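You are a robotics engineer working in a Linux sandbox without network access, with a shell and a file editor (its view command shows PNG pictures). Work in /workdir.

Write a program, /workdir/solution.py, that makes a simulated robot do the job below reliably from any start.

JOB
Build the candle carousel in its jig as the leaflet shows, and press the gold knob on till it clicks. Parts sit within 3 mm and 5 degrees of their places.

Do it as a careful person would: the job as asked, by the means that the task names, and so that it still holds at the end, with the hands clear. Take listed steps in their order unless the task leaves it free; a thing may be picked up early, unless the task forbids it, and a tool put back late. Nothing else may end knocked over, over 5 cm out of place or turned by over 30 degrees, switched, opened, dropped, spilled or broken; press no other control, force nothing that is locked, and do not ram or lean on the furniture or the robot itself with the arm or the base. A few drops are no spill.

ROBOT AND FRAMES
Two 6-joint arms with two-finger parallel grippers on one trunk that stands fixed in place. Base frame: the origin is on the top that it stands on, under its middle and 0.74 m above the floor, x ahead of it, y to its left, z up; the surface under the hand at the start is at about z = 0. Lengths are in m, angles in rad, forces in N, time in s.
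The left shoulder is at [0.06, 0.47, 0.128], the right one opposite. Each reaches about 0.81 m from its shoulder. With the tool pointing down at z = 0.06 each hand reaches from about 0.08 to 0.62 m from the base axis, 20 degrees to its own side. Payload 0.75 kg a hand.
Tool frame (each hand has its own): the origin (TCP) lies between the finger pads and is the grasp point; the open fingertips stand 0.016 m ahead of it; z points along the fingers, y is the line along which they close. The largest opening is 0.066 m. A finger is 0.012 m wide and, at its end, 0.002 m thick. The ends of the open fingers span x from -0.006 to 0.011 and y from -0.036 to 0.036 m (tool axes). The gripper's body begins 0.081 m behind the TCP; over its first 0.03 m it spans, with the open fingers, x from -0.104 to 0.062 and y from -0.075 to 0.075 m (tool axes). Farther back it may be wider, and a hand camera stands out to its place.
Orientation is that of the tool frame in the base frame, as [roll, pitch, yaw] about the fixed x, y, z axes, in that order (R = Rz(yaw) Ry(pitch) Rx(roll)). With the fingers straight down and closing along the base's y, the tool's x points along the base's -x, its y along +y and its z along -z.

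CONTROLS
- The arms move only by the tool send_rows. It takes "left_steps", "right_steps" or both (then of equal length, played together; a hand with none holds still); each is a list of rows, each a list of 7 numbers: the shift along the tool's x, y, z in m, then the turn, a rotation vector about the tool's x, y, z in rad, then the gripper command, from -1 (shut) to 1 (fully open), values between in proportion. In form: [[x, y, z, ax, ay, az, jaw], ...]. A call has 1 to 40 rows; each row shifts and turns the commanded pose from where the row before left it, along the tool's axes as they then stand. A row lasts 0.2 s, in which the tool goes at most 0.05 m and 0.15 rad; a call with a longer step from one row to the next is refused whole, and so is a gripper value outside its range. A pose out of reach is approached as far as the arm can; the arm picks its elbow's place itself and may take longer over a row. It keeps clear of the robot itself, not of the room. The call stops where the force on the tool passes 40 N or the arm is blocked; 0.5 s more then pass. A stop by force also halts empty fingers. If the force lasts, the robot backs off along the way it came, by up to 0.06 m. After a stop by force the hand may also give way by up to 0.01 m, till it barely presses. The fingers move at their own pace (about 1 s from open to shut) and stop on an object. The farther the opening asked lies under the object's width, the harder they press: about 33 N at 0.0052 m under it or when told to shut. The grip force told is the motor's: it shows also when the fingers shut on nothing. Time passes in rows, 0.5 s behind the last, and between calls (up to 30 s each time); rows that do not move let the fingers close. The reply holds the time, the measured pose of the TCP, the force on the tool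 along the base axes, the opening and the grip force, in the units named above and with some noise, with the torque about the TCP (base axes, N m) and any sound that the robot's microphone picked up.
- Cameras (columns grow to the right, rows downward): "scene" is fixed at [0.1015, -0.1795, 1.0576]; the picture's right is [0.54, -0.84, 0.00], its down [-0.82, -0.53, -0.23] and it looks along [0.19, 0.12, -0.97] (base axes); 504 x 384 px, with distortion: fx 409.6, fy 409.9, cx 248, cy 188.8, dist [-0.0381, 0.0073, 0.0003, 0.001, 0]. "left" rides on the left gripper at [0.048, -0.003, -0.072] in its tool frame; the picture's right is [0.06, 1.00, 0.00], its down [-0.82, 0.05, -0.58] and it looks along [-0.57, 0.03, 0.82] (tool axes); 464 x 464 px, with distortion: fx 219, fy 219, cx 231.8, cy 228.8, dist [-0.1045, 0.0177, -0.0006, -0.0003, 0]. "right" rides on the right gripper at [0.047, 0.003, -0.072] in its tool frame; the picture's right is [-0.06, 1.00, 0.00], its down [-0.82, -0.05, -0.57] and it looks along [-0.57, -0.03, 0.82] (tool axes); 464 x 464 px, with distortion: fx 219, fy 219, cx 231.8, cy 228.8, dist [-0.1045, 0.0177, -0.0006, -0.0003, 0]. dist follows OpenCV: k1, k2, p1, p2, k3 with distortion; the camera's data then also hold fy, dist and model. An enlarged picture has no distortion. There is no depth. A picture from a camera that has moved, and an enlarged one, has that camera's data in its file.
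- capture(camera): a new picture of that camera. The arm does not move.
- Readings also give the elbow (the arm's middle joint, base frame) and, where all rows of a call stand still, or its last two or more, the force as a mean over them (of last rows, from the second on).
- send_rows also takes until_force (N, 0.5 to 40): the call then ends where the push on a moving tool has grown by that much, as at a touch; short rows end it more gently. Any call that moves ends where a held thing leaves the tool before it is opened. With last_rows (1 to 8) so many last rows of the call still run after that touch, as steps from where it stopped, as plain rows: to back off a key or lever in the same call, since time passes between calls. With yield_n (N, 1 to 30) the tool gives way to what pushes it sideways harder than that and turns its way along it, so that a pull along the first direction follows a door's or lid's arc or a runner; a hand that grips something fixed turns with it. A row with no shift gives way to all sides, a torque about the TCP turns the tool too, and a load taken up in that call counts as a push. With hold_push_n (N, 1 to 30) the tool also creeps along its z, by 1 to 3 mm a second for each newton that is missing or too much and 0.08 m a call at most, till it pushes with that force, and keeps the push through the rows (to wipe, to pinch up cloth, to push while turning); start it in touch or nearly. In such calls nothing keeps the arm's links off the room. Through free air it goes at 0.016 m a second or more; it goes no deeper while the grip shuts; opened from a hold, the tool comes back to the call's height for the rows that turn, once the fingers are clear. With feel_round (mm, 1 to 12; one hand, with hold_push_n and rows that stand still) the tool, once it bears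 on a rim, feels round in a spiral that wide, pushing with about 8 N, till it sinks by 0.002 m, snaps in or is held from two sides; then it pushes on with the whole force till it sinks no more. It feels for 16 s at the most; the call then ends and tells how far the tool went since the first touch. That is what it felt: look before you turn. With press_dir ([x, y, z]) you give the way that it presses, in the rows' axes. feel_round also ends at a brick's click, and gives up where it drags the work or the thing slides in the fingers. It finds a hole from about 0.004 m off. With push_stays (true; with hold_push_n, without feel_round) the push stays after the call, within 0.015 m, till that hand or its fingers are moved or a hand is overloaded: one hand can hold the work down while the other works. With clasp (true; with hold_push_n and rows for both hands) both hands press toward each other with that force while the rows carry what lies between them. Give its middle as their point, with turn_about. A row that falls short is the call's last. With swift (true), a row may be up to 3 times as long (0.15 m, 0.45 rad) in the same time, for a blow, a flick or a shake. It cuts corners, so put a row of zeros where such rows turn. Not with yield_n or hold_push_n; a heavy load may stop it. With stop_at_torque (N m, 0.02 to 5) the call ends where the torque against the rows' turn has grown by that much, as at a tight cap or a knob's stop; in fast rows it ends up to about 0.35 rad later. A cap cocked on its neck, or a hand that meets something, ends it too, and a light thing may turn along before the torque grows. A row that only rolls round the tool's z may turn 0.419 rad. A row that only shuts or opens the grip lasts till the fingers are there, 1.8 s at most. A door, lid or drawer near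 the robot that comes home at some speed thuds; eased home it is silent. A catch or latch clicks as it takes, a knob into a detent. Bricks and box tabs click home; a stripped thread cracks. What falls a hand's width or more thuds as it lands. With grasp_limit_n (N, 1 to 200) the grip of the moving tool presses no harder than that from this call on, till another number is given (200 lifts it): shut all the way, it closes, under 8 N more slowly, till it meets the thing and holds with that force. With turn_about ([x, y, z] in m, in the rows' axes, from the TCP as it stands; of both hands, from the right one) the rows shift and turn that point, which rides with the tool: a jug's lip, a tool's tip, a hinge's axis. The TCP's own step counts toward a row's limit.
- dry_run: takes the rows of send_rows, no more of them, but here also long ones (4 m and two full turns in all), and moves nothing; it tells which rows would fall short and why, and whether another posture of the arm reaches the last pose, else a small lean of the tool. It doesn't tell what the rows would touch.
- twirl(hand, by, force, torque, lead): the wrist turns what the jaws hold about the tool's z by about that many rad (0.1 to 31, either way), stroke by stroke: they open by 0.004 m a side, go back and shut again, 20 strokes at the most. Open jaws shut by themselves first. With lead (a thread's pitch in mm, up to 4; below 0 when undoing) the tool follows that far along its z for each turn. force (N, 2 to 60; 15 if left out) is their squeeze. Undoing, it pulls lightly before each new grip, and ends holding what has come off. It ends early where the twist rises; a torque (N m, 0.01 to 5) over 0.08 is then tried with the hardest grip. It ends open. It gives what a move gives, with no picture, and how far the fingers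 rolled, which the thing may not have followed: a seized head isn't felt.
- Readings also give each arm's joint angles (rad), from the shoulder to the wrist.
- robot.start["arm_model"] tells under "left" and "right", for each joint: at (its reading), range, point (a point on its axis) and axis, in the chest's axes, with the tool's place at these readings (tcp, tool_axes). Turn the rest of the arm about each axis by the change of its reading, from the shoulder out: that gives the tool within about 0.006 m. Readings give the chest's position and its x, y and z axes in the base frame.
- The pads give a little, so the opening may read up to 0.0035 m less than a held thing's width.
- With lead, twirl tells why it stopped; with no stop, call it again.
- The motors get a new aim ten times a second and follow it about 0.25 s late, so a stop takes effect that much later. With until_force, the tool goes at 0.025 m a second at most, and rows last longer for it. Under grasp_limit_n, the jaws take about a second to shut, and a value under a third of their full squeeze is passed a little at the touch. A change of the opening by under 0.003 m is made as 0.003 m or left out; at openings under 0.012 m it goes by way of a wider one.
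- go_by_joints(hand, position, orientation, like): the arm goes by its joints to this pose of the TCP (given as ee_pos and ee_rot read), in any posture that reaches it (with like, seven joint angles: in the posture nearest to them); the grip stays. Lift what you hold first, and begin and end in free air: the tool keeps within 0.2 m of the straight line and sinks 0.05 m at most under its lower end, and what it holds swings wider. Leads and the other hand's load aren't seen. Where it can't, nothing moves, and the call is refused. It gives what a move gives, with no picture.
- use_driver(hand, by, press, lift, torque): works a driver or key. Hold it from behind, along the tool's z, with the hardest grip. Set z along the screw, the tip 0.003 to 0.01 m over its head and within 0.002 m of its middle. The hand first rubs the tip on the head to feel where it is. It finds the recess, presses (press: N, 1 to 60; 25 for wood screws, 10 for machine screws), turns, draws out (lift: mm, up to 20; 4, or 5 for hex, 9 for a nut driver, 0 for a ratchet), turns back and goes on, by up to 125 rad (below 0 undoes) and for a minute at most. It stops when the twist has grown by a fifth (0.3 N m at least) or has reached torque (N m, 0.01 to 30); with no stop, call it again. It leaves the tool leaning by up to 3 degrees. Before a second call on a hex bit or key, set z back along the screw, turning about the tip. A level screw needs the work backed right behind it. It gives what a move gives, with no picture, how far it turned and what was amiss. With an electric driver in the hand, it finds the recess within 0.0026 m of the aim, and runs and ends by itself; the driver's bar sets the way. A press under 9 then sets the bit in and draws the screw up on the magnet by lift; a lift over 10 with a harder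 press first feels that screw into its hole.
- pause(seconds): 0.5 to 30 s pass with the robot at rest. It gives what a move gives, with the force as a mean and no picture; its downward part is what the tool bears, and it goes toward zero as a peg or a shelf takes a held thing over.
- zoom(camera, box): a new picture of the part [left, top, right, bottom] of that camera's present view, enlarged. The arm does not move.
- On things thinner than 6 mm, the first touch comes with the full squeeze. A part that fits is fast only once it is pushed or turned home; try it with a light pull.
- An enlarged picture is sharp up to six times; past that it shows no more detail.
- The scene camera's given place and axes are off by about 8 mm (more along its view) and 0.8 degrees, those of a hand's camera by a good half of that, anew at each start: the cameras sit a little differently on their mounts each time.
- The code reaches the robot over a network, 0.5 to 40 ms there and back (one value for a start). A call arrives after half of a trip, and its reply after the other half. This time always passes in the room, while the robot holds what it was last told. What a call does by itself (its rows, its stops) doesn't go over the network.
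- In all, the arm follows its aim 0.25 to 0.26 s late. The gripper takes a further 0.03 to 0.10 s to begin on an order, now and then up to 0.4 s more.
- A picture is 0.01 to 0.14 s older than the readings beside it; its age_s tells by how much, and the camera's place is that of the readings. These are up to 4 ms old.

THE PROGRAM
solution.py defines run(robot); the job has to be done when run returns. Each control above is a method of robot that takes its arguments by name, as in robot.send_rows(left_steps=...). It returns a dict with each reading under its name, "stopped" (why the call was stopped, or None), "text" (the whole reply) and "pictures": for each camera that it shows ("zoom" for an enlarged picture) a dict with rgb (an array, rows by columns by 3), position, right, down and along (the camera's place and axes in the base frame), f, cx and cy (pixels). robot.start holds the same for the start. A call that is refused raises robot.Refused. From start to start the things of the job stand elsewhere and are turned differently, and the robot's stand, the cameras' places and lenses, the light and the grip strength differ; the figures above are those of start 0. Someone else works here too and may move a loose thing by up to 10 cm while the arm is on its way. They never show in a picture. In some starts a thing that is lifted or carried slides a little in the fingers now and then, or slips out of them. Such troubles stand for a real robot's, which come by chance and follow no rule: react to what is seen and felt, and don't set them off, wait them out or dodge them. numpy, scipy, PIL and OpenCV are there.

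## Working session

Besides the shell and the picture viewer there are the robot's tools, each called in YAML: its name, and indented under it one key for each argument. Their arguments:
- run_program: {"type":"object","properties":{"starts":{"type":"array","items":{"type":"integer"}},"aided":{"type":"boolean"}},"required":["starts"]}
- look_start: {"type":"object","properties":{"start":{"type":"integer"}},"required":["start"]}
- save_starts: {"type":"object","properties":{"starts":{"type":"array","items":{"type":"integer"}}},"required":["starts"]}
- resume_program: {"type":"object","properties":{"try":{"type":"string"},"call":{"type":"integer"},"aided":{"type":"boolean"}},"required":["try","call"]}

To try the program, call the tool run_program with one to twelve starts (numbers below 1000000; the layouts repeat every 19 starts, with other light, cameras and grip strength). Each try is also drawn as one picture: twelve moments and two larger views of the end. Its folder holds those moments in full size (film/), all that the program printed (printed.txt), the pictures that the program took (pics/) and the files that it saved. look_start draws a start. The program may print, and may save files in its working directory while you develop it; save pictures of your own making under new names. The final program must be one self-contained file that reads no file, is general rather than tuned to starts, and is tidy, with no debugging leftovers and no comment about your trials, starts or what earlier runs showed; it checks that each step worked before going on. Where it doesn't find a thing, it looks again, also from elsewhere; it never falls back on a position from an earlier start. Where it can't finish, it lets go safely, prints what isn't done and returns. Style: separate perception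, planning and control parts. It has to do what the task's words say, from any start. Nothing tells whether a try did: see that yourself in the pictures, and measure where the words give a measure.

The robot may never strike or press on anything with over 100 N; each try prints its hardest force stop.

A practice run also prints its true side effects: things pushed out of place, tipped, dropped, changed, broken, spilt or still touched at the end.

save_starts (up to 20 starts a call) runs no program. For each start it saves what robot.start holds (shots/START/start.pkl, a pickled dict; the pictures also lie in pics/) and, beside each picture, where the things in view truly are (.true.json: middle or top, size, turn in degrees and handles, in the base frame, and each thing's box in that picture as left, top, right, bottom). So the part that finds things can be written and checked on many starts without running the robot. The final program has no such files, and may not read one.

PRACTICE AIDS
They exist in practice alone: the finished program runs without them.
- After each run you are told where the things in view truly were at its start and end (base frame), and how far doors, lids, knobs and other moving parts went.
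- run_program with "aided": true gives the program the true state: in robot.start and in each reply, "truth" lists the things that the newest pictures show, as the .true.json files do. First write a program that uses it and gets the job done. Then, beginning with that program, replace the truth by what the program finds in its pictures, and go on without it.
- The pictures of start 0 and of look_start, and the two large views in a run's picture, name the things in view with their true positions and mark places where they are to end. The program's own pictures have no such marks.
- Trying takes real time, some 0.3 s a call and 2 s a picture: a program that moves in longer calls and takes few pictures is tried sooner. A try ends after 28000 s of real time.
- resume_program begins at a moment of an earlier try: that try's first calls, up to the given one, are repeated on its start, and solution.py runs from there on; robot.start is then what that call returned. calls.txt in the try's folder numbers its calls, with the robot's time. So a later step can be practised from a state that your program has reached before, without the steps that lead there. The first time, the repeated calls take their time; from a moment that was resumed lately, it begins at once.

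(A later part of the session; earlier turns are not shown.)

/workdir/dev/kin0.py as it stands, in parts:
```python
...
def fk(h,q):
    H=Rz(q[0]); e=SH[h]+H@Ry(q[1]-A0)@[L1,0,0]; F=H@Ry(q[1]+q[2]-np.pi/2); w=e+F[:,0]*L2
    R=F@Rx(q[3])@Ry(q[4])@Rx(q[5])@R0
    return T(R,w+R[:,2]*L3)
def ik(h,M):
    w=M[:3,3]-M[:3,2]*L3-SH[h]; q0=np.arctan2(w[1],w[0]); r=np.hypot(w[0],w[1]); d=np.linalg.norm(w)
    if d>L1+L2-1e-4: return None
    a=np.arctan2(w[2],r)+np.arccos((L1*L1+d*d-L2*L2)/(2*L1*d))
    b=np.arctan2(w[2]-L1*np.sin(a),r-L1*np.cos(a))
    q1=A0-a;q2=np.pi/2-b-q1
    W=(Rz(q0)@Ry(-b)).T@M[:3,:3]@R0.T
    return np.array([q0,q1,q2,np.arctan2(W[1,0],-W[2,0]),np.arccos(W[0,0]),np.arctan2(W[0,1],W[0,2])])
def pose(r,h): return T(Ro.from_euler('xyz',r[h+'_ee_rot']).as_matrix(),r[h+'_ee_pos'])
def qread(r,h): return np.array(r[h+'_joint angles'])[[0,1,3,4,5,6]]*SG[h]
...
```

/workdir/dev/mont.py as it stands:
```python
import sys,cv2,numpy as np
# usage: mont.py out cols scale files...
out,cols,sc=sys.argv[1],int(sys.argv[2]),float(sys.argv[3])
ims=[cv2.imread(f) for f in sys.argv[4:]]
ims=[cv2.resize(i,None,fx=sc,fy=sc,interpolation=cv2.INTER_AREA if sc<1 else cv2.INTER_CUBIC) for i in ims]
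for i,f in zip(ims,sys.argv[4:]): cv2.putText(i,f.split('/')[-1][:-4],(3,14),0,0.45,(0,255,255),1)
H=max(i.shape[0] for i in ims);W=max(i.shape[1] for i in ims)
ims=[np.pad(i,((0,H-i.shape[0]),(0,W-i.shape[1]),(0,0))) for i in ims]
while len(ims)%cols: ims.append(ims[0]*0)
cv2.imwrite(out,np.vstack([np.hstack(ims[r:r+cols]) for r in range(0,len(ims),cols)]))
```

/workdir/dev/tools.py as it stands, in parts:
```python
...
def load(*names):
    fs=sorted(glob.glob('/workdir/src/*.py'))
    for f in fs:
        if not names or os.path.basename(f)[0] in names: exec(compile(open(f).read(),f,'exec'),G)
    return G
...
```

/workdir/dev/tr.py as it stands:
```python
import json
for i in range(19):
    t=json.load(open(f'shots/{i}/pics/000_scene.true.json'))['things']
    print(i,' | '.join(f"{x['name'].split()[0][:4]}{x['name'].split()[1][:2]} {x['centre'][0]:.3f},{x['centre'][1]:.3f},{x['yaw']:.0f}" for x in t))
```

```bash
cd /workdir; ls runs/*/ ; ls runs/007_start11/pics | head -80; ls start0/pics; python3 dev/tr.py | head -60; cat shots/0/pics/000_scene.true.json | head -100
```

```text
runs/002_start1/:
pics

runs/003_start0/:
calls.txt
film
film.png
pics
printed.txt
solution.py

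runs/004_start11/:
calls.txt
film
film.png
pics
printed.txt
solution.py

runs/004_start18/:
calls.txt
film
film.png
pics
printed.txt
solution.py

runs/005_start18/:
calls.txt
film
film.png
pics
printed.txt
solution.py

runs/006_start18/:
calls.txt
film
film.png
log.pkl
pics
printed.txt
solution.py

runs/007_start11/:
calls.txt
film
film.png
log.pkl
pics
printed.txt
solution.py

runs/008_start18/:
calls.txt
film
film.png
log.pkl
pics
printed.txt
solution.py
000_left.json
000_left.png
000_right.json
000_right.png
000_scene.json
000_scene.png
007_zoom.json
007_zoom.png
010_zoom.json
010_zoom.png
012_zoom.json
012_zoom.png
015_zoom.json
015_zoom.png
016_scene.json
016_scene.png
020_right.json
020_right.png
021_zoom.json
021_zoom.png
026_right.json
026_right.png
027_zoom.json
027_zoom.png
032_right.json
032_right.png
033_zoom.json
033_zoom.png
038_right.json
038_right.png
039_zoom.json
039_zoom.png
040_zoom.json
040_zoom.png
046_right.json
046_right.png
047_zoom.json
047_zoom.png
052_right.json
052_right.png
053_zoom.json
053_zoom.png
058_right.json
058_right.png
059_zoom.json
059_zoom.png
067_left.json
067_left.png
068_zoom.json
068_zoom.png
073_left.json
073_left.png
074_zoom.json
074_zoom.png
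000_left.json
000_left.png
000_right.json
000_right.png
000_scene.json
000_scene.png
0 spintu 0.285,0.243,-144 | snowfi 0.509,0.026,-11 | snowfi 0.475,-0.105,-14 | snowfi 0.263,0.069,-56 | tapeca 0.460,-0.272,-90 | tapeca 0.460,-0.327,-90 | tapeca 0.460,-0.382,-90 | tapeca 0.460,-0.437,-90 | turnpi 0.385,0.093,-90 | turnpi 0.385,0.027,-90 | bridba 0.448,0.226,49 | fanwh 0.161,-0.322,-86 | spinkn 0.154,-0.149,63 | caroba 0.330,-0.130,-90 | ballkn 0.352,0.335,0 | ballkn 0.296,0.335,0
1 spintu 0.348,0.397,91 | snowfi 0.404,0.300,-46 | snowfi 0.151,0.069,-35 | snowfi 0.490,-0.071,-41 | tapeca 0.460,-0.122,-90 | tapeca 0.460,-0.177,-90 | tapeca 0.460,-0.232,-90 | tapeca 0.460,-0.287,-90 | turnpi 0.385,0.243,-90 | turnpi 0.385,0.177,-90 | bridba 0.132,0.232,-92 | fanwh 0.192,-0.249,151 | spinkn 0.537,-0.007,115 | caroba 0.330,0.020,-90 | ballkn 0.408,0.485,0 | ballkn 0.352,0.485,0
2 spintu 0.124,-0.016,31 | snowfi 0.282,0.163,33 | snowfi 0.318,0.252,74 | snowfi 0.182,0.156,19 | tapeca 0.460,-0.172,-90 | tapeca 0.460,-0.227,-90 | tapeca 0.460,-0.282,-90 | tapeca 0.460,-0.337,-90 | turnpi 0.385,0.193,-90 | turnpi 0.385,0.127,-90 | bridba 0.515,0.222,115 | fanwh 0.283,-0.298,-136 | spinkn 0.527,0.003,-47 | caroba 0.330,-0.030,-90 | carole 0.679,-0.030,-90 | ballkn 0.352,0.435,0
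3 spintu 0.498,0.001,-57 | snowfi 0.371,0.423,-50 | snowfi 0.362,0.365,-26 | snowfi 0.076,0.143,106 | tapeca 0.460,-0.122,-90 | tapeca 0.460,-0.177,-90 | tapeca 0.460,-0.232,-90 | tapeca 0.460,-0.287,-90 | turnpi 0.385,0.243,-90 | turnpi 0.385,0.177,-90 | bridba 0.513,0.259,-88 | fanwh 0.173,-0.187,158 | spinkn 0.526,-0.346,-73 | caroba 0.330,0.020,-90 | carole 0.679,0.020,-90 | ballkn 0.352,0.485,0
4 spintu 0.111,-0.172,-161 | snowfi 0.263,0.140,-45 | snowfi 0.295,0.089,-119 | snowfi 0.089,-0.064,42 | tapeca 0.460,-0.322,-90 | tapeca 0.460,-0.377,-90 | tapeca 0.460,-0.432,-90 | tapeca 0.460,-0.487,-90 | turnpi 0.385,0.043,-90 | turnpi 0.385,-0.023,-90 | bridba 0.506,-0.155,-64 | fanwh 0.298,-0.491,-100 | spinkn 0.197,-0.270,63 | caroba 0.330,-0.180,-90 | ballkn 0.296,0.285,0 | ballkn 0.240,0.285,0
5 spintu 0.127,0.152,92 | snowfi 0.325,0.197,121 | snowfi 0.459,0.303,57 | snowfi 0.486,-0.053,-96 | tapeca 0.460,-0.122,-90 | tapeca 0.460,-0.177,-90 | tapeca 0.460,-0.232,-90 | tapeca 0.460,-0.287,-90 | turnpi 0.385,0.243,-90 | turnpi 0.385,0.177,-90 | bridba 0.337,0.375,159 | fanwh 0.169,-0.207,118 | spinkn 0.484,0.158,111 | caroba 0.330,0.020,-90 | carole 0.643,-0.044,-90 | ballkn 0.296,0.485,0
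6 spintu 0.218,0.183,5 | snowfi 0.510,0.243,35 | snowfi 0.122,-0.061,167 | snowfi 0.539,0.125,-121 | tapeca 0.460,-0.172,-90 | tapeca 0.460,-0.227,-90 | tapeca 0.460,-0.282,-90 | tapeca 0.460,-0.337,-90 | turnpi 0.385,0.193,-90 | turnpi 0.385,0.127,-90 | bridba 0.442,0.333,-151 | fanwh 0.238,-0.267,38 | spinkn 0.503,-0.077,-145 | caroba 0.330,-0.030,-90 | ballkn 0.296,0.435,0 | ballkn 0.352,0.435,0
7 spintu 0.390,0.247,-72 | snowfi 0.133,-0.037,124 | snowfi 0.173,-0.107,-123 | snowfi 0.206,0.266,128 | tapeca 0.460,-0.222,-90 | tapeca 0.460,-0.277,-90 | tapeca 0.460,-0.332,-90 | tapeca 0.460,-0.387,-90 | turnpi 0.385,0.143,-90 | turnpi 0.385,0.077,-90 | bridba 0.522,0.139,99 | fanwh 0.249,-0.355,-28 | spinkn 0.477,-0.126,62 | caroba 0.330,-0.080,-90 | ballkn 0.352,0.385,0 | ballkn 0.408,0.385,0
8 spintu 0.123,0.229,-110 | snowfi 0.165,-0.013,-41 | snowfi 0.481,0.012,162 | snowfi 0.117,0.102,17 | tapeca 0.460,-0.122,-90 | tapeca 0.460,-0.177,-90 | tapeca 0.460,-0.232,-90 | tapeca 0.460,-0.287,-90 | turnpi 0.385,0.243,-90 | turnpi 0.385,0.177,-90 | bridba 0.301,0.326,-98 | fanwh 0.270,-0.218,-73 | spinkn 0.401,-0.332,10 | caroba 0.330,0.020,-90 | carole 0.675,0.019,-89 | ballkn 0.352,0.485,0
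9 spintu 0.279,0.198,76 | snowfi 0.134,0.191,-109 | snowfi 0.120,0.132,-149 | snowfi 0.476,0.009,158 | tapeca 0.460,-0.122,-90 | tapeca 0.460,-0.177,-90 | tapeca 0.460,-0.232,-90 | tapeca 0.460,-0.287,-90 | turnpi 0.385,0.243,-90 | turnpi 0.385,0.177,-90 | bridba 0.476,0.391,-29 | fanwh 0.264,-0.221,29 | spinkn 0.434,0.155,144 | caroba 0.330,0.020,-90 | ballkn 0.352,0.485,0 | ballkn 0.408,0.485,0
10 spintu 0.242,0.262,83 | snowfi 0.132,0.309,80 | snowfi 0.259,0.376,-57 | snowfi 0.488,0.056,43 | tapeca 0.460,-0.122,-90 | tapeca 0.460,-0.177,-90 | tapeca 0.460,-0.232,-90 | tapeca 0.460,-0.287,-90 | turnpi 0.385,0.243,-90 | turnpi 0.385,0.177,-90 | bridba 0.484,0.360,22 | fanwh 0.228,-0.219,-156 | spinkn 0.587,-0.213,-54 | caroba 0.330,0.020,-90 | carole 0.672,0.035,-91 | ballkn 0.296,0.485,0
11 spintu 0.252,0.064,-67 | snowfi 0.254,0.272,-9 | snowfi 0.467,-0.100,-96 | tapeca 0.460,-0.272,-90 | tapeca 0.460,-0.327,-90 | tapeca 0.460,-0.382,-90 | tapeca 0.460,-0.437,-90 | turnpi 0.385,0.093,-90 | turnpi 0.385,0.027,-90 | bridba 0.452,0.202,151 | fanwh 0.240,-0.344,-1 | spinkn 0.474,-0.167,110 | caroba 0.330,-0.130,-90 | ballkn 0.352,0.335,0 | carole 0.679,-0.130,-90 | ballkn 0.296,0.335,0
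12 spintu 0.095,0.150,-60 | snowfi 0.464,0.091,142 | snowfi 0.299,0.352,-122 | snowfi 0.471,0.023,-127 | tapeca 0.460,-0.172,-90 | tapeca 0.460,-0.227,-90 | tapeca 0.460,-0.282,-90 | tapeca 0.460,-0.337,-90 | turnpi 0.385,0.193,-90 | turnpi 0.385,0.127,-90 | bridba 0.480,0.211,-101 | fanwh 0.259,-0.298,-159 | spinkn 0.483,-0.076,-40 | caroba 0.330,-0.030,-90 | ballkn 0.296,0.435,0 | ballkn 0.352,0.435,0
13 spintu 0.097,0.167,-137 | snowfi 0.296,0.075,151 | snowfi 0.388,0.229,-132 | snowfi 0.347,0.319,-161 | tapeca 0.460,-0.222,-90 | tapeca 0.460,-0.277,-90 | tapeca 0.460,-0.332,-90 | tapeca 0.460,-0.387,-90 | turnpi 0.385,0.143,-90 | turnpi 0.385,0.077,-90 | bridba 0.483,0.161,111 | fanwh 0.241,-0.351,101 | spinkn 0.459,-0.099,-87 | caroba 0.330,-0.080,-90 | ballkn 0.352,0.385,0 | ballkn 0.408,0.385,0
14 spintu 0.241,0.299,-1 | snowfi 0.324,0.188,69 | snowfi 0.271,0.442,-107 | snowfi 0.278,0.395,96 | tapeca 0.460,-0.122,-90 | tapeca 0.460,-0.177,-90 | tapeca 0.460,-0.232,-90 | tapeca 0.460,-0.287,-90 | turnpi 0.385,0.243,-90 | turnpi 0.385,0.177,-90 | bridba 0.551,0.269,-55 | fanwh 0.201,-0.211,128 | spinkn 0.415,-0.155,-178 | caroba 0.330,0.020,-90 | ballkn 0.352,0.485,0 | ballkn 0.296,0.485,0
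15 spintu 0.132,-0.038,43 | snowfi 0.255,0.089,93 | snowfi 0.255,-0.035,-174 | snowfi 0.523,-0.189,28 | tapeca 0.460,-0.322,-90 | tapeca 0.460,-0.377,-90 | tapeca 0.460,-0.432,-90 | tapeca 0.460,-0.487,-90 | turnpi 0.385,0.043,-90 | turnpi 0.385,-0.023,-90 | bridba 0.498,0.135,13 | fanwh 0.272,-0.424,-157 | spinkn 0.472,-0.133,146 | tinro 0.465,0.410,-90 | squato 0.300,0.410,-90 | lantba 0.320,0.610,-90
16 spintu 0.088,0.195,165 | snowfi 0.325,0.268,159 | snowfi 0.462,0.016,-97 | tapeca 0.460,-0.122,-90 | tapeca 0.460,-0.177,-90 | tapeca 0.460,-0.232,-90 | tapeca 0.460,-0.287,-90 | turnpi 0.385,0.243,-90 | turnpi 0.385,0.177,-90 | bridba 0.533,0.336,-175 | fanwh 0.270,-0.229,-159 | spinkn 0.522,-0.359,156 | caroba 0.330,0.020,-90 | carole 0.624,-0.037,-97 | ballkn 0.296,0.485,0 | ballkn 0.352,0.485,0
17 spintu 0.240,0.224,59 | snowfi 0.341,0.313,26 | snowfi 0.475,0.065,-61 | snowfi 0.285,0.405,-80 | tapeca 0.460,-0.122,-90 | tapeca 0.460,-0.177,-90 | tapeca 0.460,-0.232,-90 | tapeca 0.460,-0.287,-90 | turnpi 0.385,0.243,-90 | turnpi 0.385,0.177,-90 | bridba 0.486,0.278,-122 | fanwh 0.190,-0.248,38 | spinkn 0.363,-0.217,-167 | caroba 0.330,0.020,-90 | carole 0.631,-0.046,-83 | ballkn 0.296,0.485,0
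18 spintu 0.190,0.122,-90 | snowfi 0.162,-0.126,-138 | snowfi 0.272,0.214,151 | snowfi 0.167,-0.060,91 | tapeca 0.460,-0.272,-90 | tapeca 0.460,-0.327,-90 | tapeca 0.460,-0.382,-90 | tapeca 0.460,-0.437,-90 | turnpi 0.385,0.093,-90 | turnpi 0.385,0.027,-90 | bridba 0.498,-0.019,113 | fanwh 0.186,-0.333,-176 | spinkn 0.526,-0.214,91 | caroba 0.330,-0.130,-90 | ballkn 0.352,0.335,0 | ballkn 0.296,0.335,0
{"time_s": 0.0, "things": [{"name": "spindle turntable", "centre": [0.285, 0.243, 0.089], "size": [0.094, 0.094, 0.177], "yaw": -144.0, "tilt": 0, "foot_top_z": [0.0, 0.177], "box": [133, 114, 169, 158]}, {"name": "snowman figure", "centre": [0.509, 0.026, 0.028], "size": [0.025, 0.025, 0.056], "yaw": -11.0, "tilt": 0, "foot_top_z": [0.0, 0.056], "box": [257, 107, 266, 121]}, {"name": "snowman figure", "centre": [0.475, -0.105, 0.028], "size": [0.025, 0.025, 0.056], "yaw": -14.0, "tilt": 0, "foot_top_z": [0.0, 0.056], "box": [292, 142, 302, 155]}, {"name": "snowman figure", "centre": [0.263, 0.069, 0.028], "size": [0.025, 0.025, 0.056], "yaw": -56.0, "tilt": 0, "foot_top_z": [0.0, 0.056], "box": [193, 173, 204, 185]}, {"name": "taper candle", "centre": [0.46, -0.272, 0.038], "size": [0.015, 0.015, 0.066], "yaw": -90.0, "tilt": 0, "foot_top_z": [0.005, 0.071]}, {"name": "taper candle", "centre": [0.46, -0.327, 0.038], "size": [0.015, 0.015, 0.066], "yaw": -90.0, "tilt": 0, "foot_top_z": [0.005, 0.071]}, {"name": "taper candle", "centre": [0.46, -0.382, 0.038], "size": [0.015, 0.015, 0.066], "yaw": -90.0, "tilt": 0, "foot_top_z": [0.005, 0.071]}, {"name": "taper candle", "centre": [0.46, -0.437, 0.038], "size": [0.015, 0.015, 0.066], "yaw": -90.0, "tilt": 0, "foot_top_z": [0.005, 0.071], "box": [399, 215, 413, 224]}, {"name": "turned pillar", "centre": [0.385, 0.093, 0.082],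 "size": [0.022, 0.022, 0.151], "yaw": -90.0, "tilt": 0, "foot_top_z": [0.006, 0.157], "box": [209, 116, 220, 142]}, {"name": "turned pillar", "centre": [0.385, 0.027, 0.082], "size": [0.022, 0.022, 0.151], "yaw": -90.0, "tilt": 0, "foot_top_z": [0.006, 0.157], "box": [231, 129, 240, 154]}, {"name": "bridge bar", "centre": [0.448, 0.226, 0.006], "size": [0.172, 0.026, 0.012], "yaw": 49.0, "tilt": 0, "foot_top_z": [0.0, 0.012], "box": [192, 116, 202, 125]}, {"name": "fan wheel", "centre": [0.161, -0.322, 0.013], "size": [0.164, 0.164, 0.026], "yaw": -86.0, "tilt": 0, "foot_top_z": [0.0, 0.026], "box": [272, 263, 337, 329]}, {"name": "spindle knob", "centre": [0.154, -0.149, 0.018], "size": [0.02, 0.02, 0.036], "yaw": 63.0, "tilt": 0, "foot_top_z": [0.0, 0.036], "box": [241, 256, 249, 264]}, {"name": "carousel base", "centre": [0.33, -0.13, 0.024], "size": [0.17, 0.17, 0.04], "yaw": -90.0, "tilt": 0, "foot_top_z": [0.004, 0.044], "box": [230, 156, 317, 244]}, {"name": "ball knob", "centre": [0.352, 0.335, 0.01], "size": [0.022, 0.022, 0.02], "yaw": 0.0, "tilt": 0, "foot_top_z": [0.0, 0.02], "box": [134, 103, 142, 108]}, {"name": "ball knob", "centre": [0.296, 0.335, 0.01], "size": [0.022, 0.022, 0.02], "yaw": 0.0, "tilt": 0, "foot_top_z": [0.0, 0.02], "box": [121, 115, 129, 124]}]}
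```

View /workdir/start0/pics/000_scene.png

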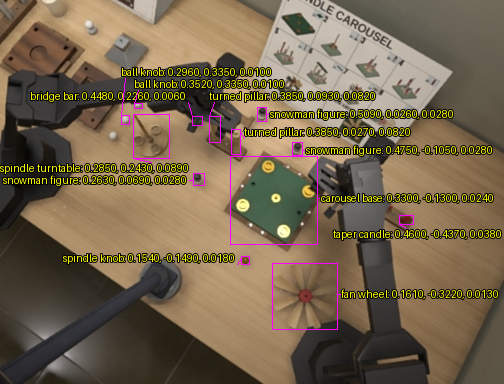

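```bash
cd /workdir; ls out pics runs/007_start11/pics runs/004_start11/pics | grep -v json | tr '\n' ' '; python3 dev/mont.py out/m.png 3 1 $(ls runs/007_start11/pics/*zoom.png | head -12)
```

```text
out: m.png m2.png p00.png p01.png p02.png p03.png p04.png p05.png p06.png p07.png p08.png p09.png p10.png p11.png p12.png p13.png p14.png p15.png p16.png p17.png p18.png p19.png p20.png p21.png p22.png p23.png p43.png p45.png p46.png p47.png p48.png p49.png p50.png sheet0.png sheet1.png  pics:  runs/004_start11/pics: 000_left.png 000_right.png 000_scene.png 001_zoom.png 002_zoom.png 003_zoom.png 004_zoom.png 005_zoom.png 006_zoom.png 007_zoom.png 008_zoom.png 009_zoom.png 010_zoom.png 011_zoom.png 012_zoom.png 013_zoom.png  runs/007_start11/pics: 000_left.png 000_right.png 000_scene.png 007_zoom.png 010_zoom.png 012_zoom.png 015_zoom.png 016_scene.png 020_right.png 021_zoom.png 026_right.png 027_zoom.png 032_right.png 033_zoom.png 038_right.png 039_zoom.png 040_zoom.png 046_right.png 047_zoom.png 052_right.png 053_zoom.png 058_right.png 059_zoom.png 067_left.png 068_zoom.png 073_left.png 074_zoom.png 
```

View /workdir/out/m.png

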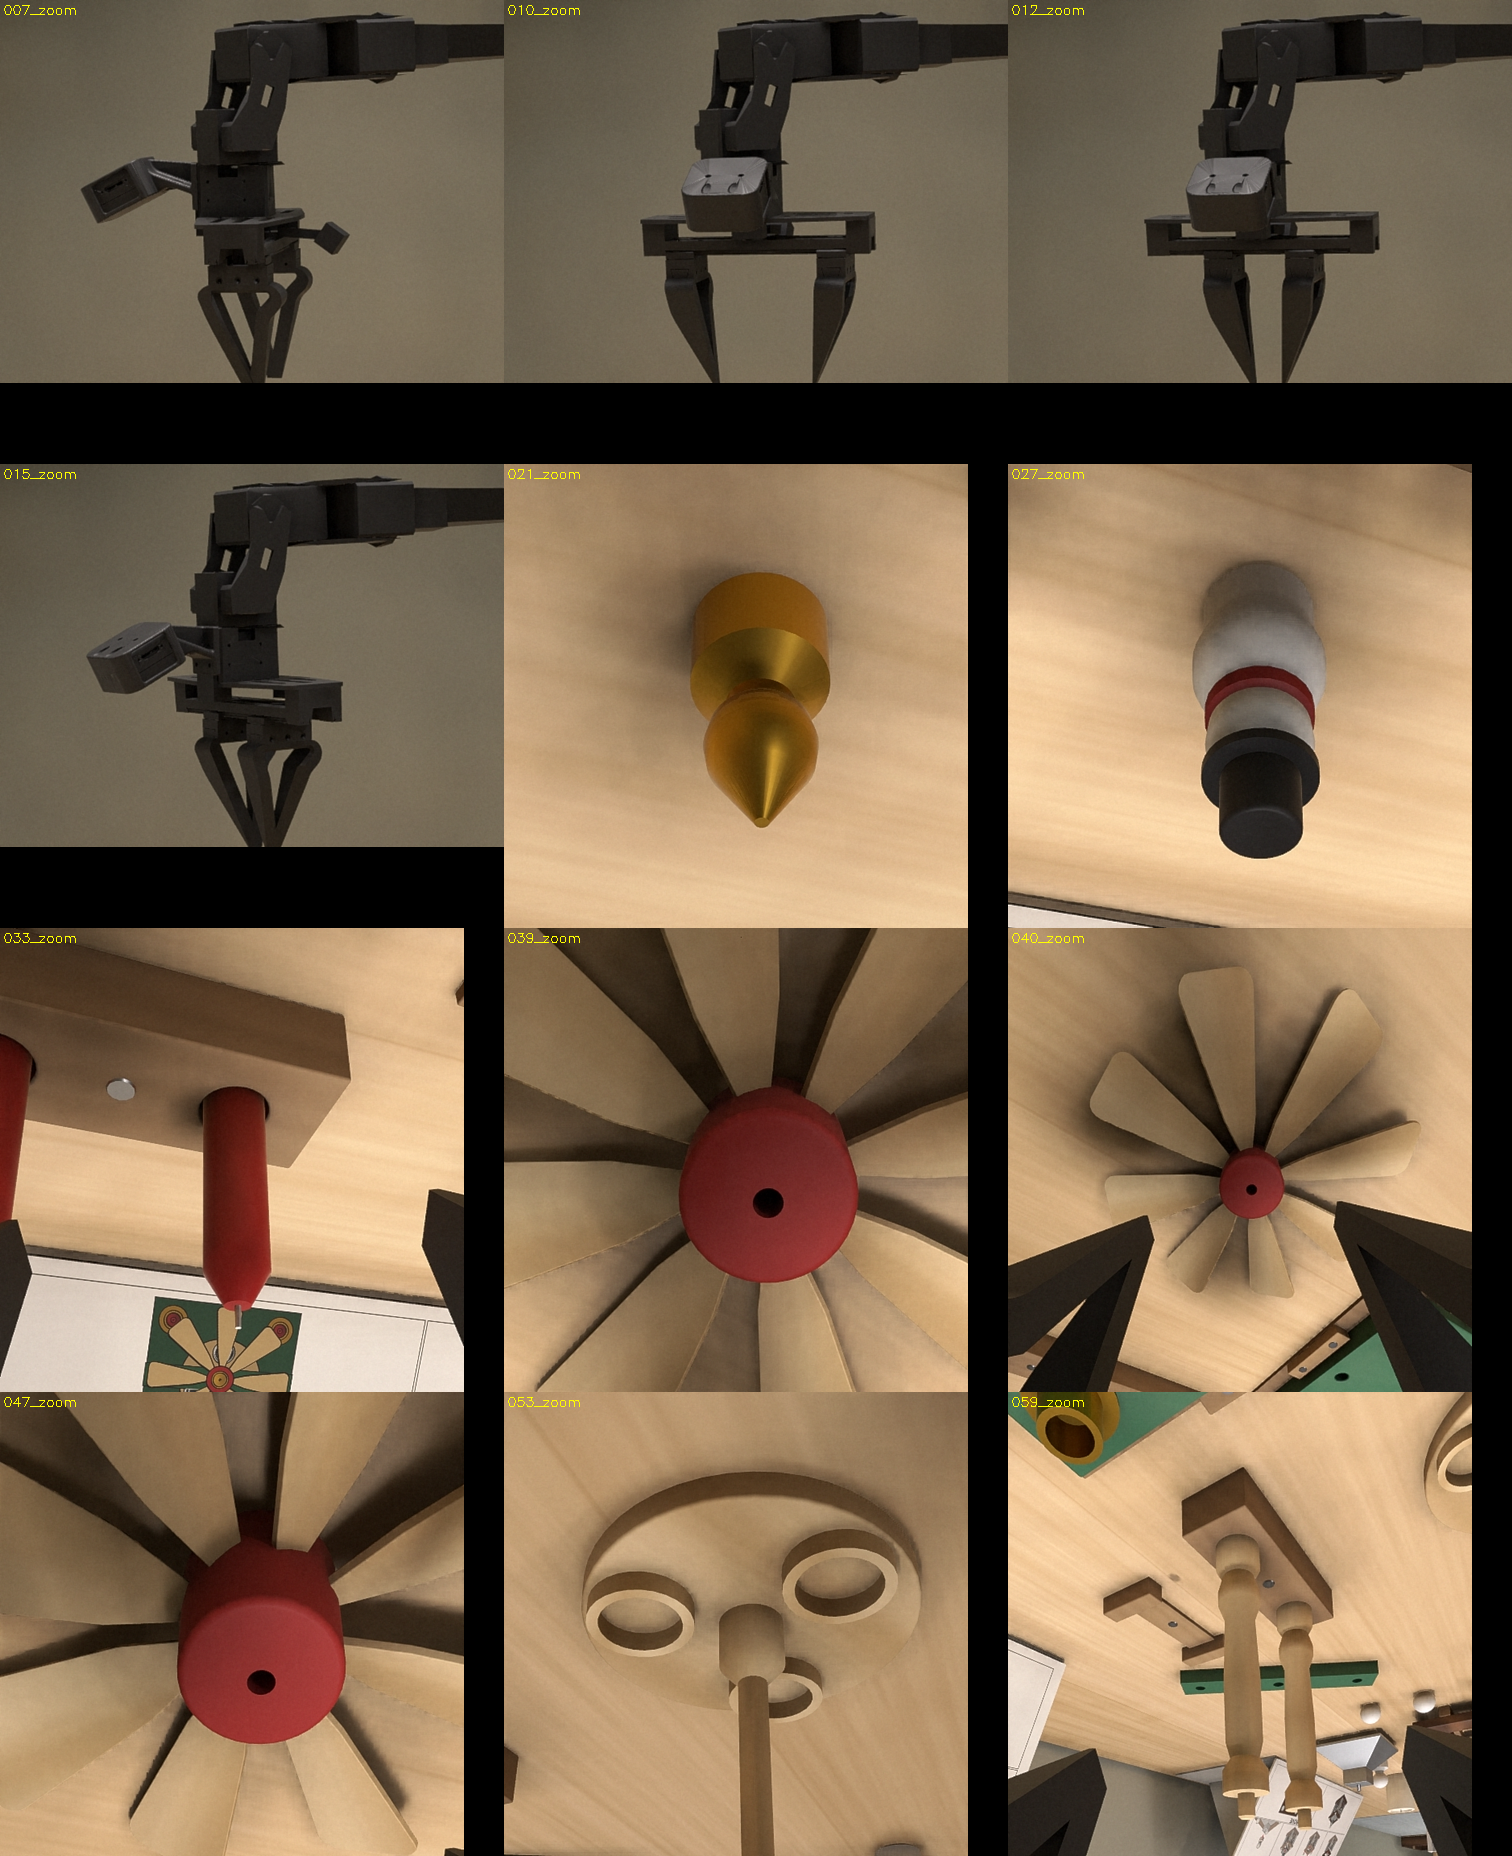

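```bash
cd /workdir/dev; cat > /tmp/a.py <<'E'
import sys; sys.path.insert(0,'/workdir/dev')
from tools import *
import kin0
L=pickle.load(open('/workdir/runs/008_start18/log.pkl','rb'))
R=[e for e in L if e['tag']=='ramp']
q0=R[0]['qc']
for e in R[:62:1]:
    q=kin0.ik('right',kin0.pose(e['r'],'right'))
    print(np.round((e['qc']-q0)[1]*1e3),np.round((q-q0)*1e3,1))
print(R[0]['r'])
for i in range(19):
    s=pickle.load(open(f'/workdir/shots/{i}/start.pkl','rb'))
    print(i,[np.round(np.abs(kin0.fk(h,kin0.qread(s,h))-kin0.pose(s,h))[:3,3].max()*1e3,1) for h in('left','right')],s['chest position'],end='; ')
S={}
for f in glob.glob('/workdir/shots/*/pics/*.true.json'):
    for t in json.load(open(f))['things']: S.setdefault(t['name'],[]).append((t['size'],t['centre'],t['foot_top_z']))
print()
for k,v in S.items(): print(k,len(v),set(tuple(x[0]) for x in v),v[0][1:])
E
python3 /tmp/a.py
```

```text
0.0 [ 0.8  7.3 11.8 -4.6  1.9  2.3]
1.0 [ 0.3  7.6 11.1 -3.   2.3 -1.2]
2.0 [ 0.5  8.1 10.  -3.1  2.8 -1. ]
3.0 [ 0.6  8.2  9.6 -3.2  3.2 -0.8]
4.0 [ 3.   7.5 11.  -6.6  0.5  6.7]
5.0 [ 2.2  7.8 10.2 -3.1  0.9  3.3]
6.0 [ 2.1  8.1  9.5 -3.   1.3  3.2]
7.0 [ 2.5  8.7  9.1 -3.3  1.1  3.7]
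8.0 [ 2.9  8.6  8.8 -3.5  1.5  4.3]
9.0 [ 3.4 15.   2.2 -0.3  8.7  5. ]
10.0 [ 3.6 15.2  1.9 -0.4  8.7  5.3]
11.0 [ 3.8 15.3  1.4 -0.5  9.1  5.5]
12.0 [ 2.8 15.5  1.1  3.1  9.1  1.9]
13.0 [ 2.8 15.8  0.4  3.2  9.5  1.8]
14.0 [ 2.9 16.   0.1  3.1  9.6  2.1]
15.0 [ 6.  16.8 -0.2  3.6  9.   5.4]
16.0 [ 6.2 17.2 -0.3  3.5  8.8  5.6]
17.0 [ 6.7 17.6 -0.5  3.2  8.6  6.4]
18.0 [ 7.6 17.8 -0.4  1.5  8.3 10.3]
19.0 [ 8.7 22.  -1.5  2.5  8.2 10.6]
20.0 [ 9.8 22.3 -2.3  1.8  7.8 12.1]
21.0 [ 9.9 22.4 -2.8  1.7  8.2 12.4]
22.0 [10.  24.2 -3.6  1.7  8.2 12.5]
23.0 [12.  26.2 -5.2  2.4  7.7 15.6]
23.0 [11.9 26.2 -6.3  2.4  8.8 15.5]
22.0 [12.3 26.7 -6.9  2.2  8.9 15.9]
21.0 [12.3 26.5 -7.1  2.2  9.2 15.9]
20.0 [12.4 26.8 -7.4  2.1  9.3 16.2]
19.0 [12.2 26.5 -6.7  4.1  8.8 16.3]
18.0 [12.2 26.4 -6.9  4.1  9.1 16.3]
17.0 [12.2 26.4 -6.9  4.1  9.1 16.3]
16.0 [12.1 26.3 -7.1  5.3  9.4 13.5]
15.0 [10.3 26.2 -7.   6.4  9.3 11. ]
14.0 [10.3 26.2 -7.   6.4  9.3 11. ]
13.0 [10.3 26.2 -7.   6.4  9.3 11. ]
12.0 [10.2 26.  -6.7  6.5  9.3 10.8]
11.0 [ 9.7 26.7 -7.6  2.   6.6  9.1]
10.0 [ 9.5 26.8 -7.4  1.5  6.3 10.2]
9.0 [ 9.6 26.4 -6.8  1.1  6.2  8.9]
8.0 [ 9.4 26.2 -6.5  1.5  6.1 10.1]
7.0 [ 9.2 26.1 -6.   1.6  5.7  9.9]
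6.0 [ 9.  25.8 -5.7  1.7  5.6  9.6]
5.0 [ 6.8 24.7 -5.6  0.1  6.8  8.9]
4.0 [ 4.7 25.8 -6.6 -0.9  8.7  6.7]
3.0 [ 4.5 25.6 -6.3 -0.8  8.6  6.5]
2.0 [ 4.4 24.9 -5.4 -0.7  8.4  6.3]
1.0 [ 1.6 25.1 -4.2  0.9  6.9  2.6]
0.0 [ 1.7 24.1  0.5  1.1  8.2  2.5]
-1.0 [ 0.7 23.7  1.   1.7  8.1  1.2]
-2.0 [ 0.2 19.7  6.7  2.6 -1.7 -1.8]
-3.0 [ 0.  19.5  7.   2.7 -1.7 -2. ]
-4.0 [-0.1 19.2  7.3  2.8 -1.8 -2.2]
-5.0 [-0.4 19.4  7.1  3.  -1.8 -2.6]
-6.0 [-0.4 19.4  7.1  3.  -1.8 -2.6]
-7.0 [ 0.  19.1  6.5 -5.1  0.4 -0.7]
-8.0 [-0.1 18.   6.8 -5.   1.2 -0.9]
-9.0 [-0.3 17.8  7.1 -4.9  1.1 -1.2]
-10.0 [-2.8 16.3  8.2 -4.   1.4 -3.2]
-11.0 [-2.9 16.1  8.6 -3.9  1.3 -3.4]
-12.0 [-2.9 15.7  9.1 -3.9  1.2 -3.4]
-13.0 [-3.4 13.6 11.9 -5.1 -3.5 -5.6]
-14.0 [-5.  13.2 12.9 -2.7 -6.3 -8.9]
{'stopped': None, 'text': "t: 9.1\nleft_ee_pos: [0.3298, 0.1182, 0.2475]\nleft_ee_rot: [3.14, 0.319, 2.266]\nleft_ft_force: [3.4, -3.3, 1.8]\nleft_torque: [0.04, 0.1, 0.06]\nleft_grip_width: 0.066\nleft_grasp_force: 0.1\nleft_joint angles: [0.923, 0.073, 0.0, 1.45, -0.017, 1.3, 0.049]\nleft_elbow: [0.1091, 0.4051, 0.423]\nright_ee_pos: [0.3276, -0.133, 0.1124]\nright_ee_rot: [-3.138, 0.415, -2.267]\nright_ft_force: [-2.5, -3.8, -1.1]\nright_torque: [0.08, -0.06, 0.0]\nright_grip_width: 0.066\nright_grasp_force: 0.2\nright_joint angles: [0.908, 0.065, 0.0, 1.95, -0.026, 0.714, 0.049]\nright_elbow: [0.1081, -0.4079, 0.424]\nright joints allow a turn about the tool's z of: [2.967, -2.967]\nchest position: [-0.0, 0.0002, 0.128]\nchest axes: [[1.0, 0.0, 0.0], [0.0, 1.0, 0.0], [0.0, 0.0, 1.0]]", 't': 9.1, 'left_ee_pos': [0.3298, 0.1182, 0.2475], 'left_ee_rot': [3.14, 0.319, 2.266], 'left_ft_force': [3.4, -3.3, 1.8], 'left_torque': [0.04, 0.1, 0.06], 'left_grip_width': 0.066, 'left_grasp_force': 0.1, 'left_joint angles':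 [0.923, 0.073, 0.0, 1.45, -0.017, 1.3, 0.049], 'left_elbow': [0.1091, 0.4051, 0.423], 'right_ee_pos': [0.3276, -0.133, 0.1124], 'right_ee_rot': [-3.138, 0.415, -2.267], 'right_ft_force': [-2.5, -3.8, -1.1], 'right_torque': [0.08, -0.06, 0.0], 'right_grip_width': 0.066, 'right_grasp_force': 0.2, 'right_joint angles': [0.908, 0.065, 0.0, 1.95, -0.026, 0.714, 0.049], 'right_elbow': [0.1081, -0.4079, 0.424], "right joints allow a turn about the tool's z of": [2.967, -2.967], 'chest position': [-0.0, 0.0002, 0.128], 'chest axes': [[1.0, 0.0, 0.0], [0.0, 1.0, 0.0], [0.0, 0.0, 1.0]]}
0 [np.float64(0.2), np.float64(0.3)] [0.0, 0.0, 0.1277]; 1 [np.float64(0.2), np.float64(0.6)] [0.0001, -0.0001, 0.1279]; 2 [np.float64(0.4), np.float64(0.3)] [0.0, 0.0, 0.1278]; 3 [np.float64(0.5), np.float64(0.2)] [-0.0001, -0.0001, 0.1281]; 4 [np.float64(0.7), np.float64(0.3)] [-0.0001, 0.0001, 0.128]; 5 [np.float64(0.4), np.float64(0.4)] [0.0001, 0.0, 0.1281]; 6 [np.float64(0.6), np.float64(0.5)] [-0.0001, 0.0001, 0.128]; 7 [np.float64(0.3), np.float64(0.2)] [0.0, -0.0, 0.1279]; 8 [np.float64(0.4), np.float64(0.6)] [0.0, -0.0001, 0.1281]; 9 [np.float64(0.5), np.float64(0.5)] [0.0, 0.0001, 0.1281]; 10 [np.float64(0.4), np.float64(0.5)] [-0.0, 0.0, 0.1278]; 11 [np.float64(0.7), np.float64(0.2)] [-0.0001, -0.0001, 0.1281]; 12 [np.float64(0.2), np.float64(0.4)] [-0.0, 0.0001, 0.1281]; 13 [np.float64(0.4), np.float64(0.5)] [-0.0001, -0.0001, 0.128]; 14 [np.float64(0.4), np.float64(0.6)] [-0.0001, -0.0001, 0.128]; 15 [np.float64(0.3), np.float64(0.5)] [0.0001, -0.0001, 0.128]; 16 [np.float64(0.3), np.float64(0.6)] [0.0001, -0.0001, 0.128]; 17 [np.float64(0.3), np.float64(0.3)] [-0.0002, 0.0, 0.1279]; 18 [np.float64(0.5), np.float64(0.4)] [-0.0, 0.0002, 0.128]; 
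spindle turntable 57 {(0.094, 0.094, 0.177)} ([0.498, 0.001, 0.089], [0.0, 0.177])
snowman figure 165 {(0.025, 0.025, 0.056)} ([0.371, 0.423, 0.028], [0.0, 0.056])
taper candle 228 {(0.015, 0.015, 0.066)} ([0.46, -0.122, 0.038], [0.005, 0.071])
turned pillar 114 {(0.022, 0.022, 0.151)} ([0.385, 0.243, 0.082], [0.006, 0.157])
bridge bar 57 {(0.172, 0.026, 0.012)} ([0.513, 0.259, 0.006], [0.0, 0.012])
fan wheel 57 {(0.164, 0.164, 0.026)} ([0.173, -0.187, 0.013], [0.0, 0.026])
spindle knob 57 {(0.02, 0.02, 0.036)} ([0.526, -0.346, 0.018], [0.0, 0.036])
carousel base 54 {(0.17, 0.17, 0.04)} ([0.33, 0.02, 0.024], [0.004, 0.044])
carousel leaflet 24 {(0.42, 0.193, 0.265)} ([0.679, 0.02, 0.133], [0.0, 0.265])
ball knob 90 {(0.022, 0.022, 0.02)} ([0.352, 0.485, 0.01], [0.0, 0.02])
tin roof 3 {(0.092, 0.092, 0.069)} ([0.465, 0.41, 0.035], [0.0, 0.069])
square top frame 3 {(0.15, 0.15, 0.01)} ([0.3, 0.41, 0.017], [0.012, 0.022])
lantern base 3 {(0.15, 0.15, 0.022)} ([0.32, 0.61, 0.015], [0.004, 0.026])
```

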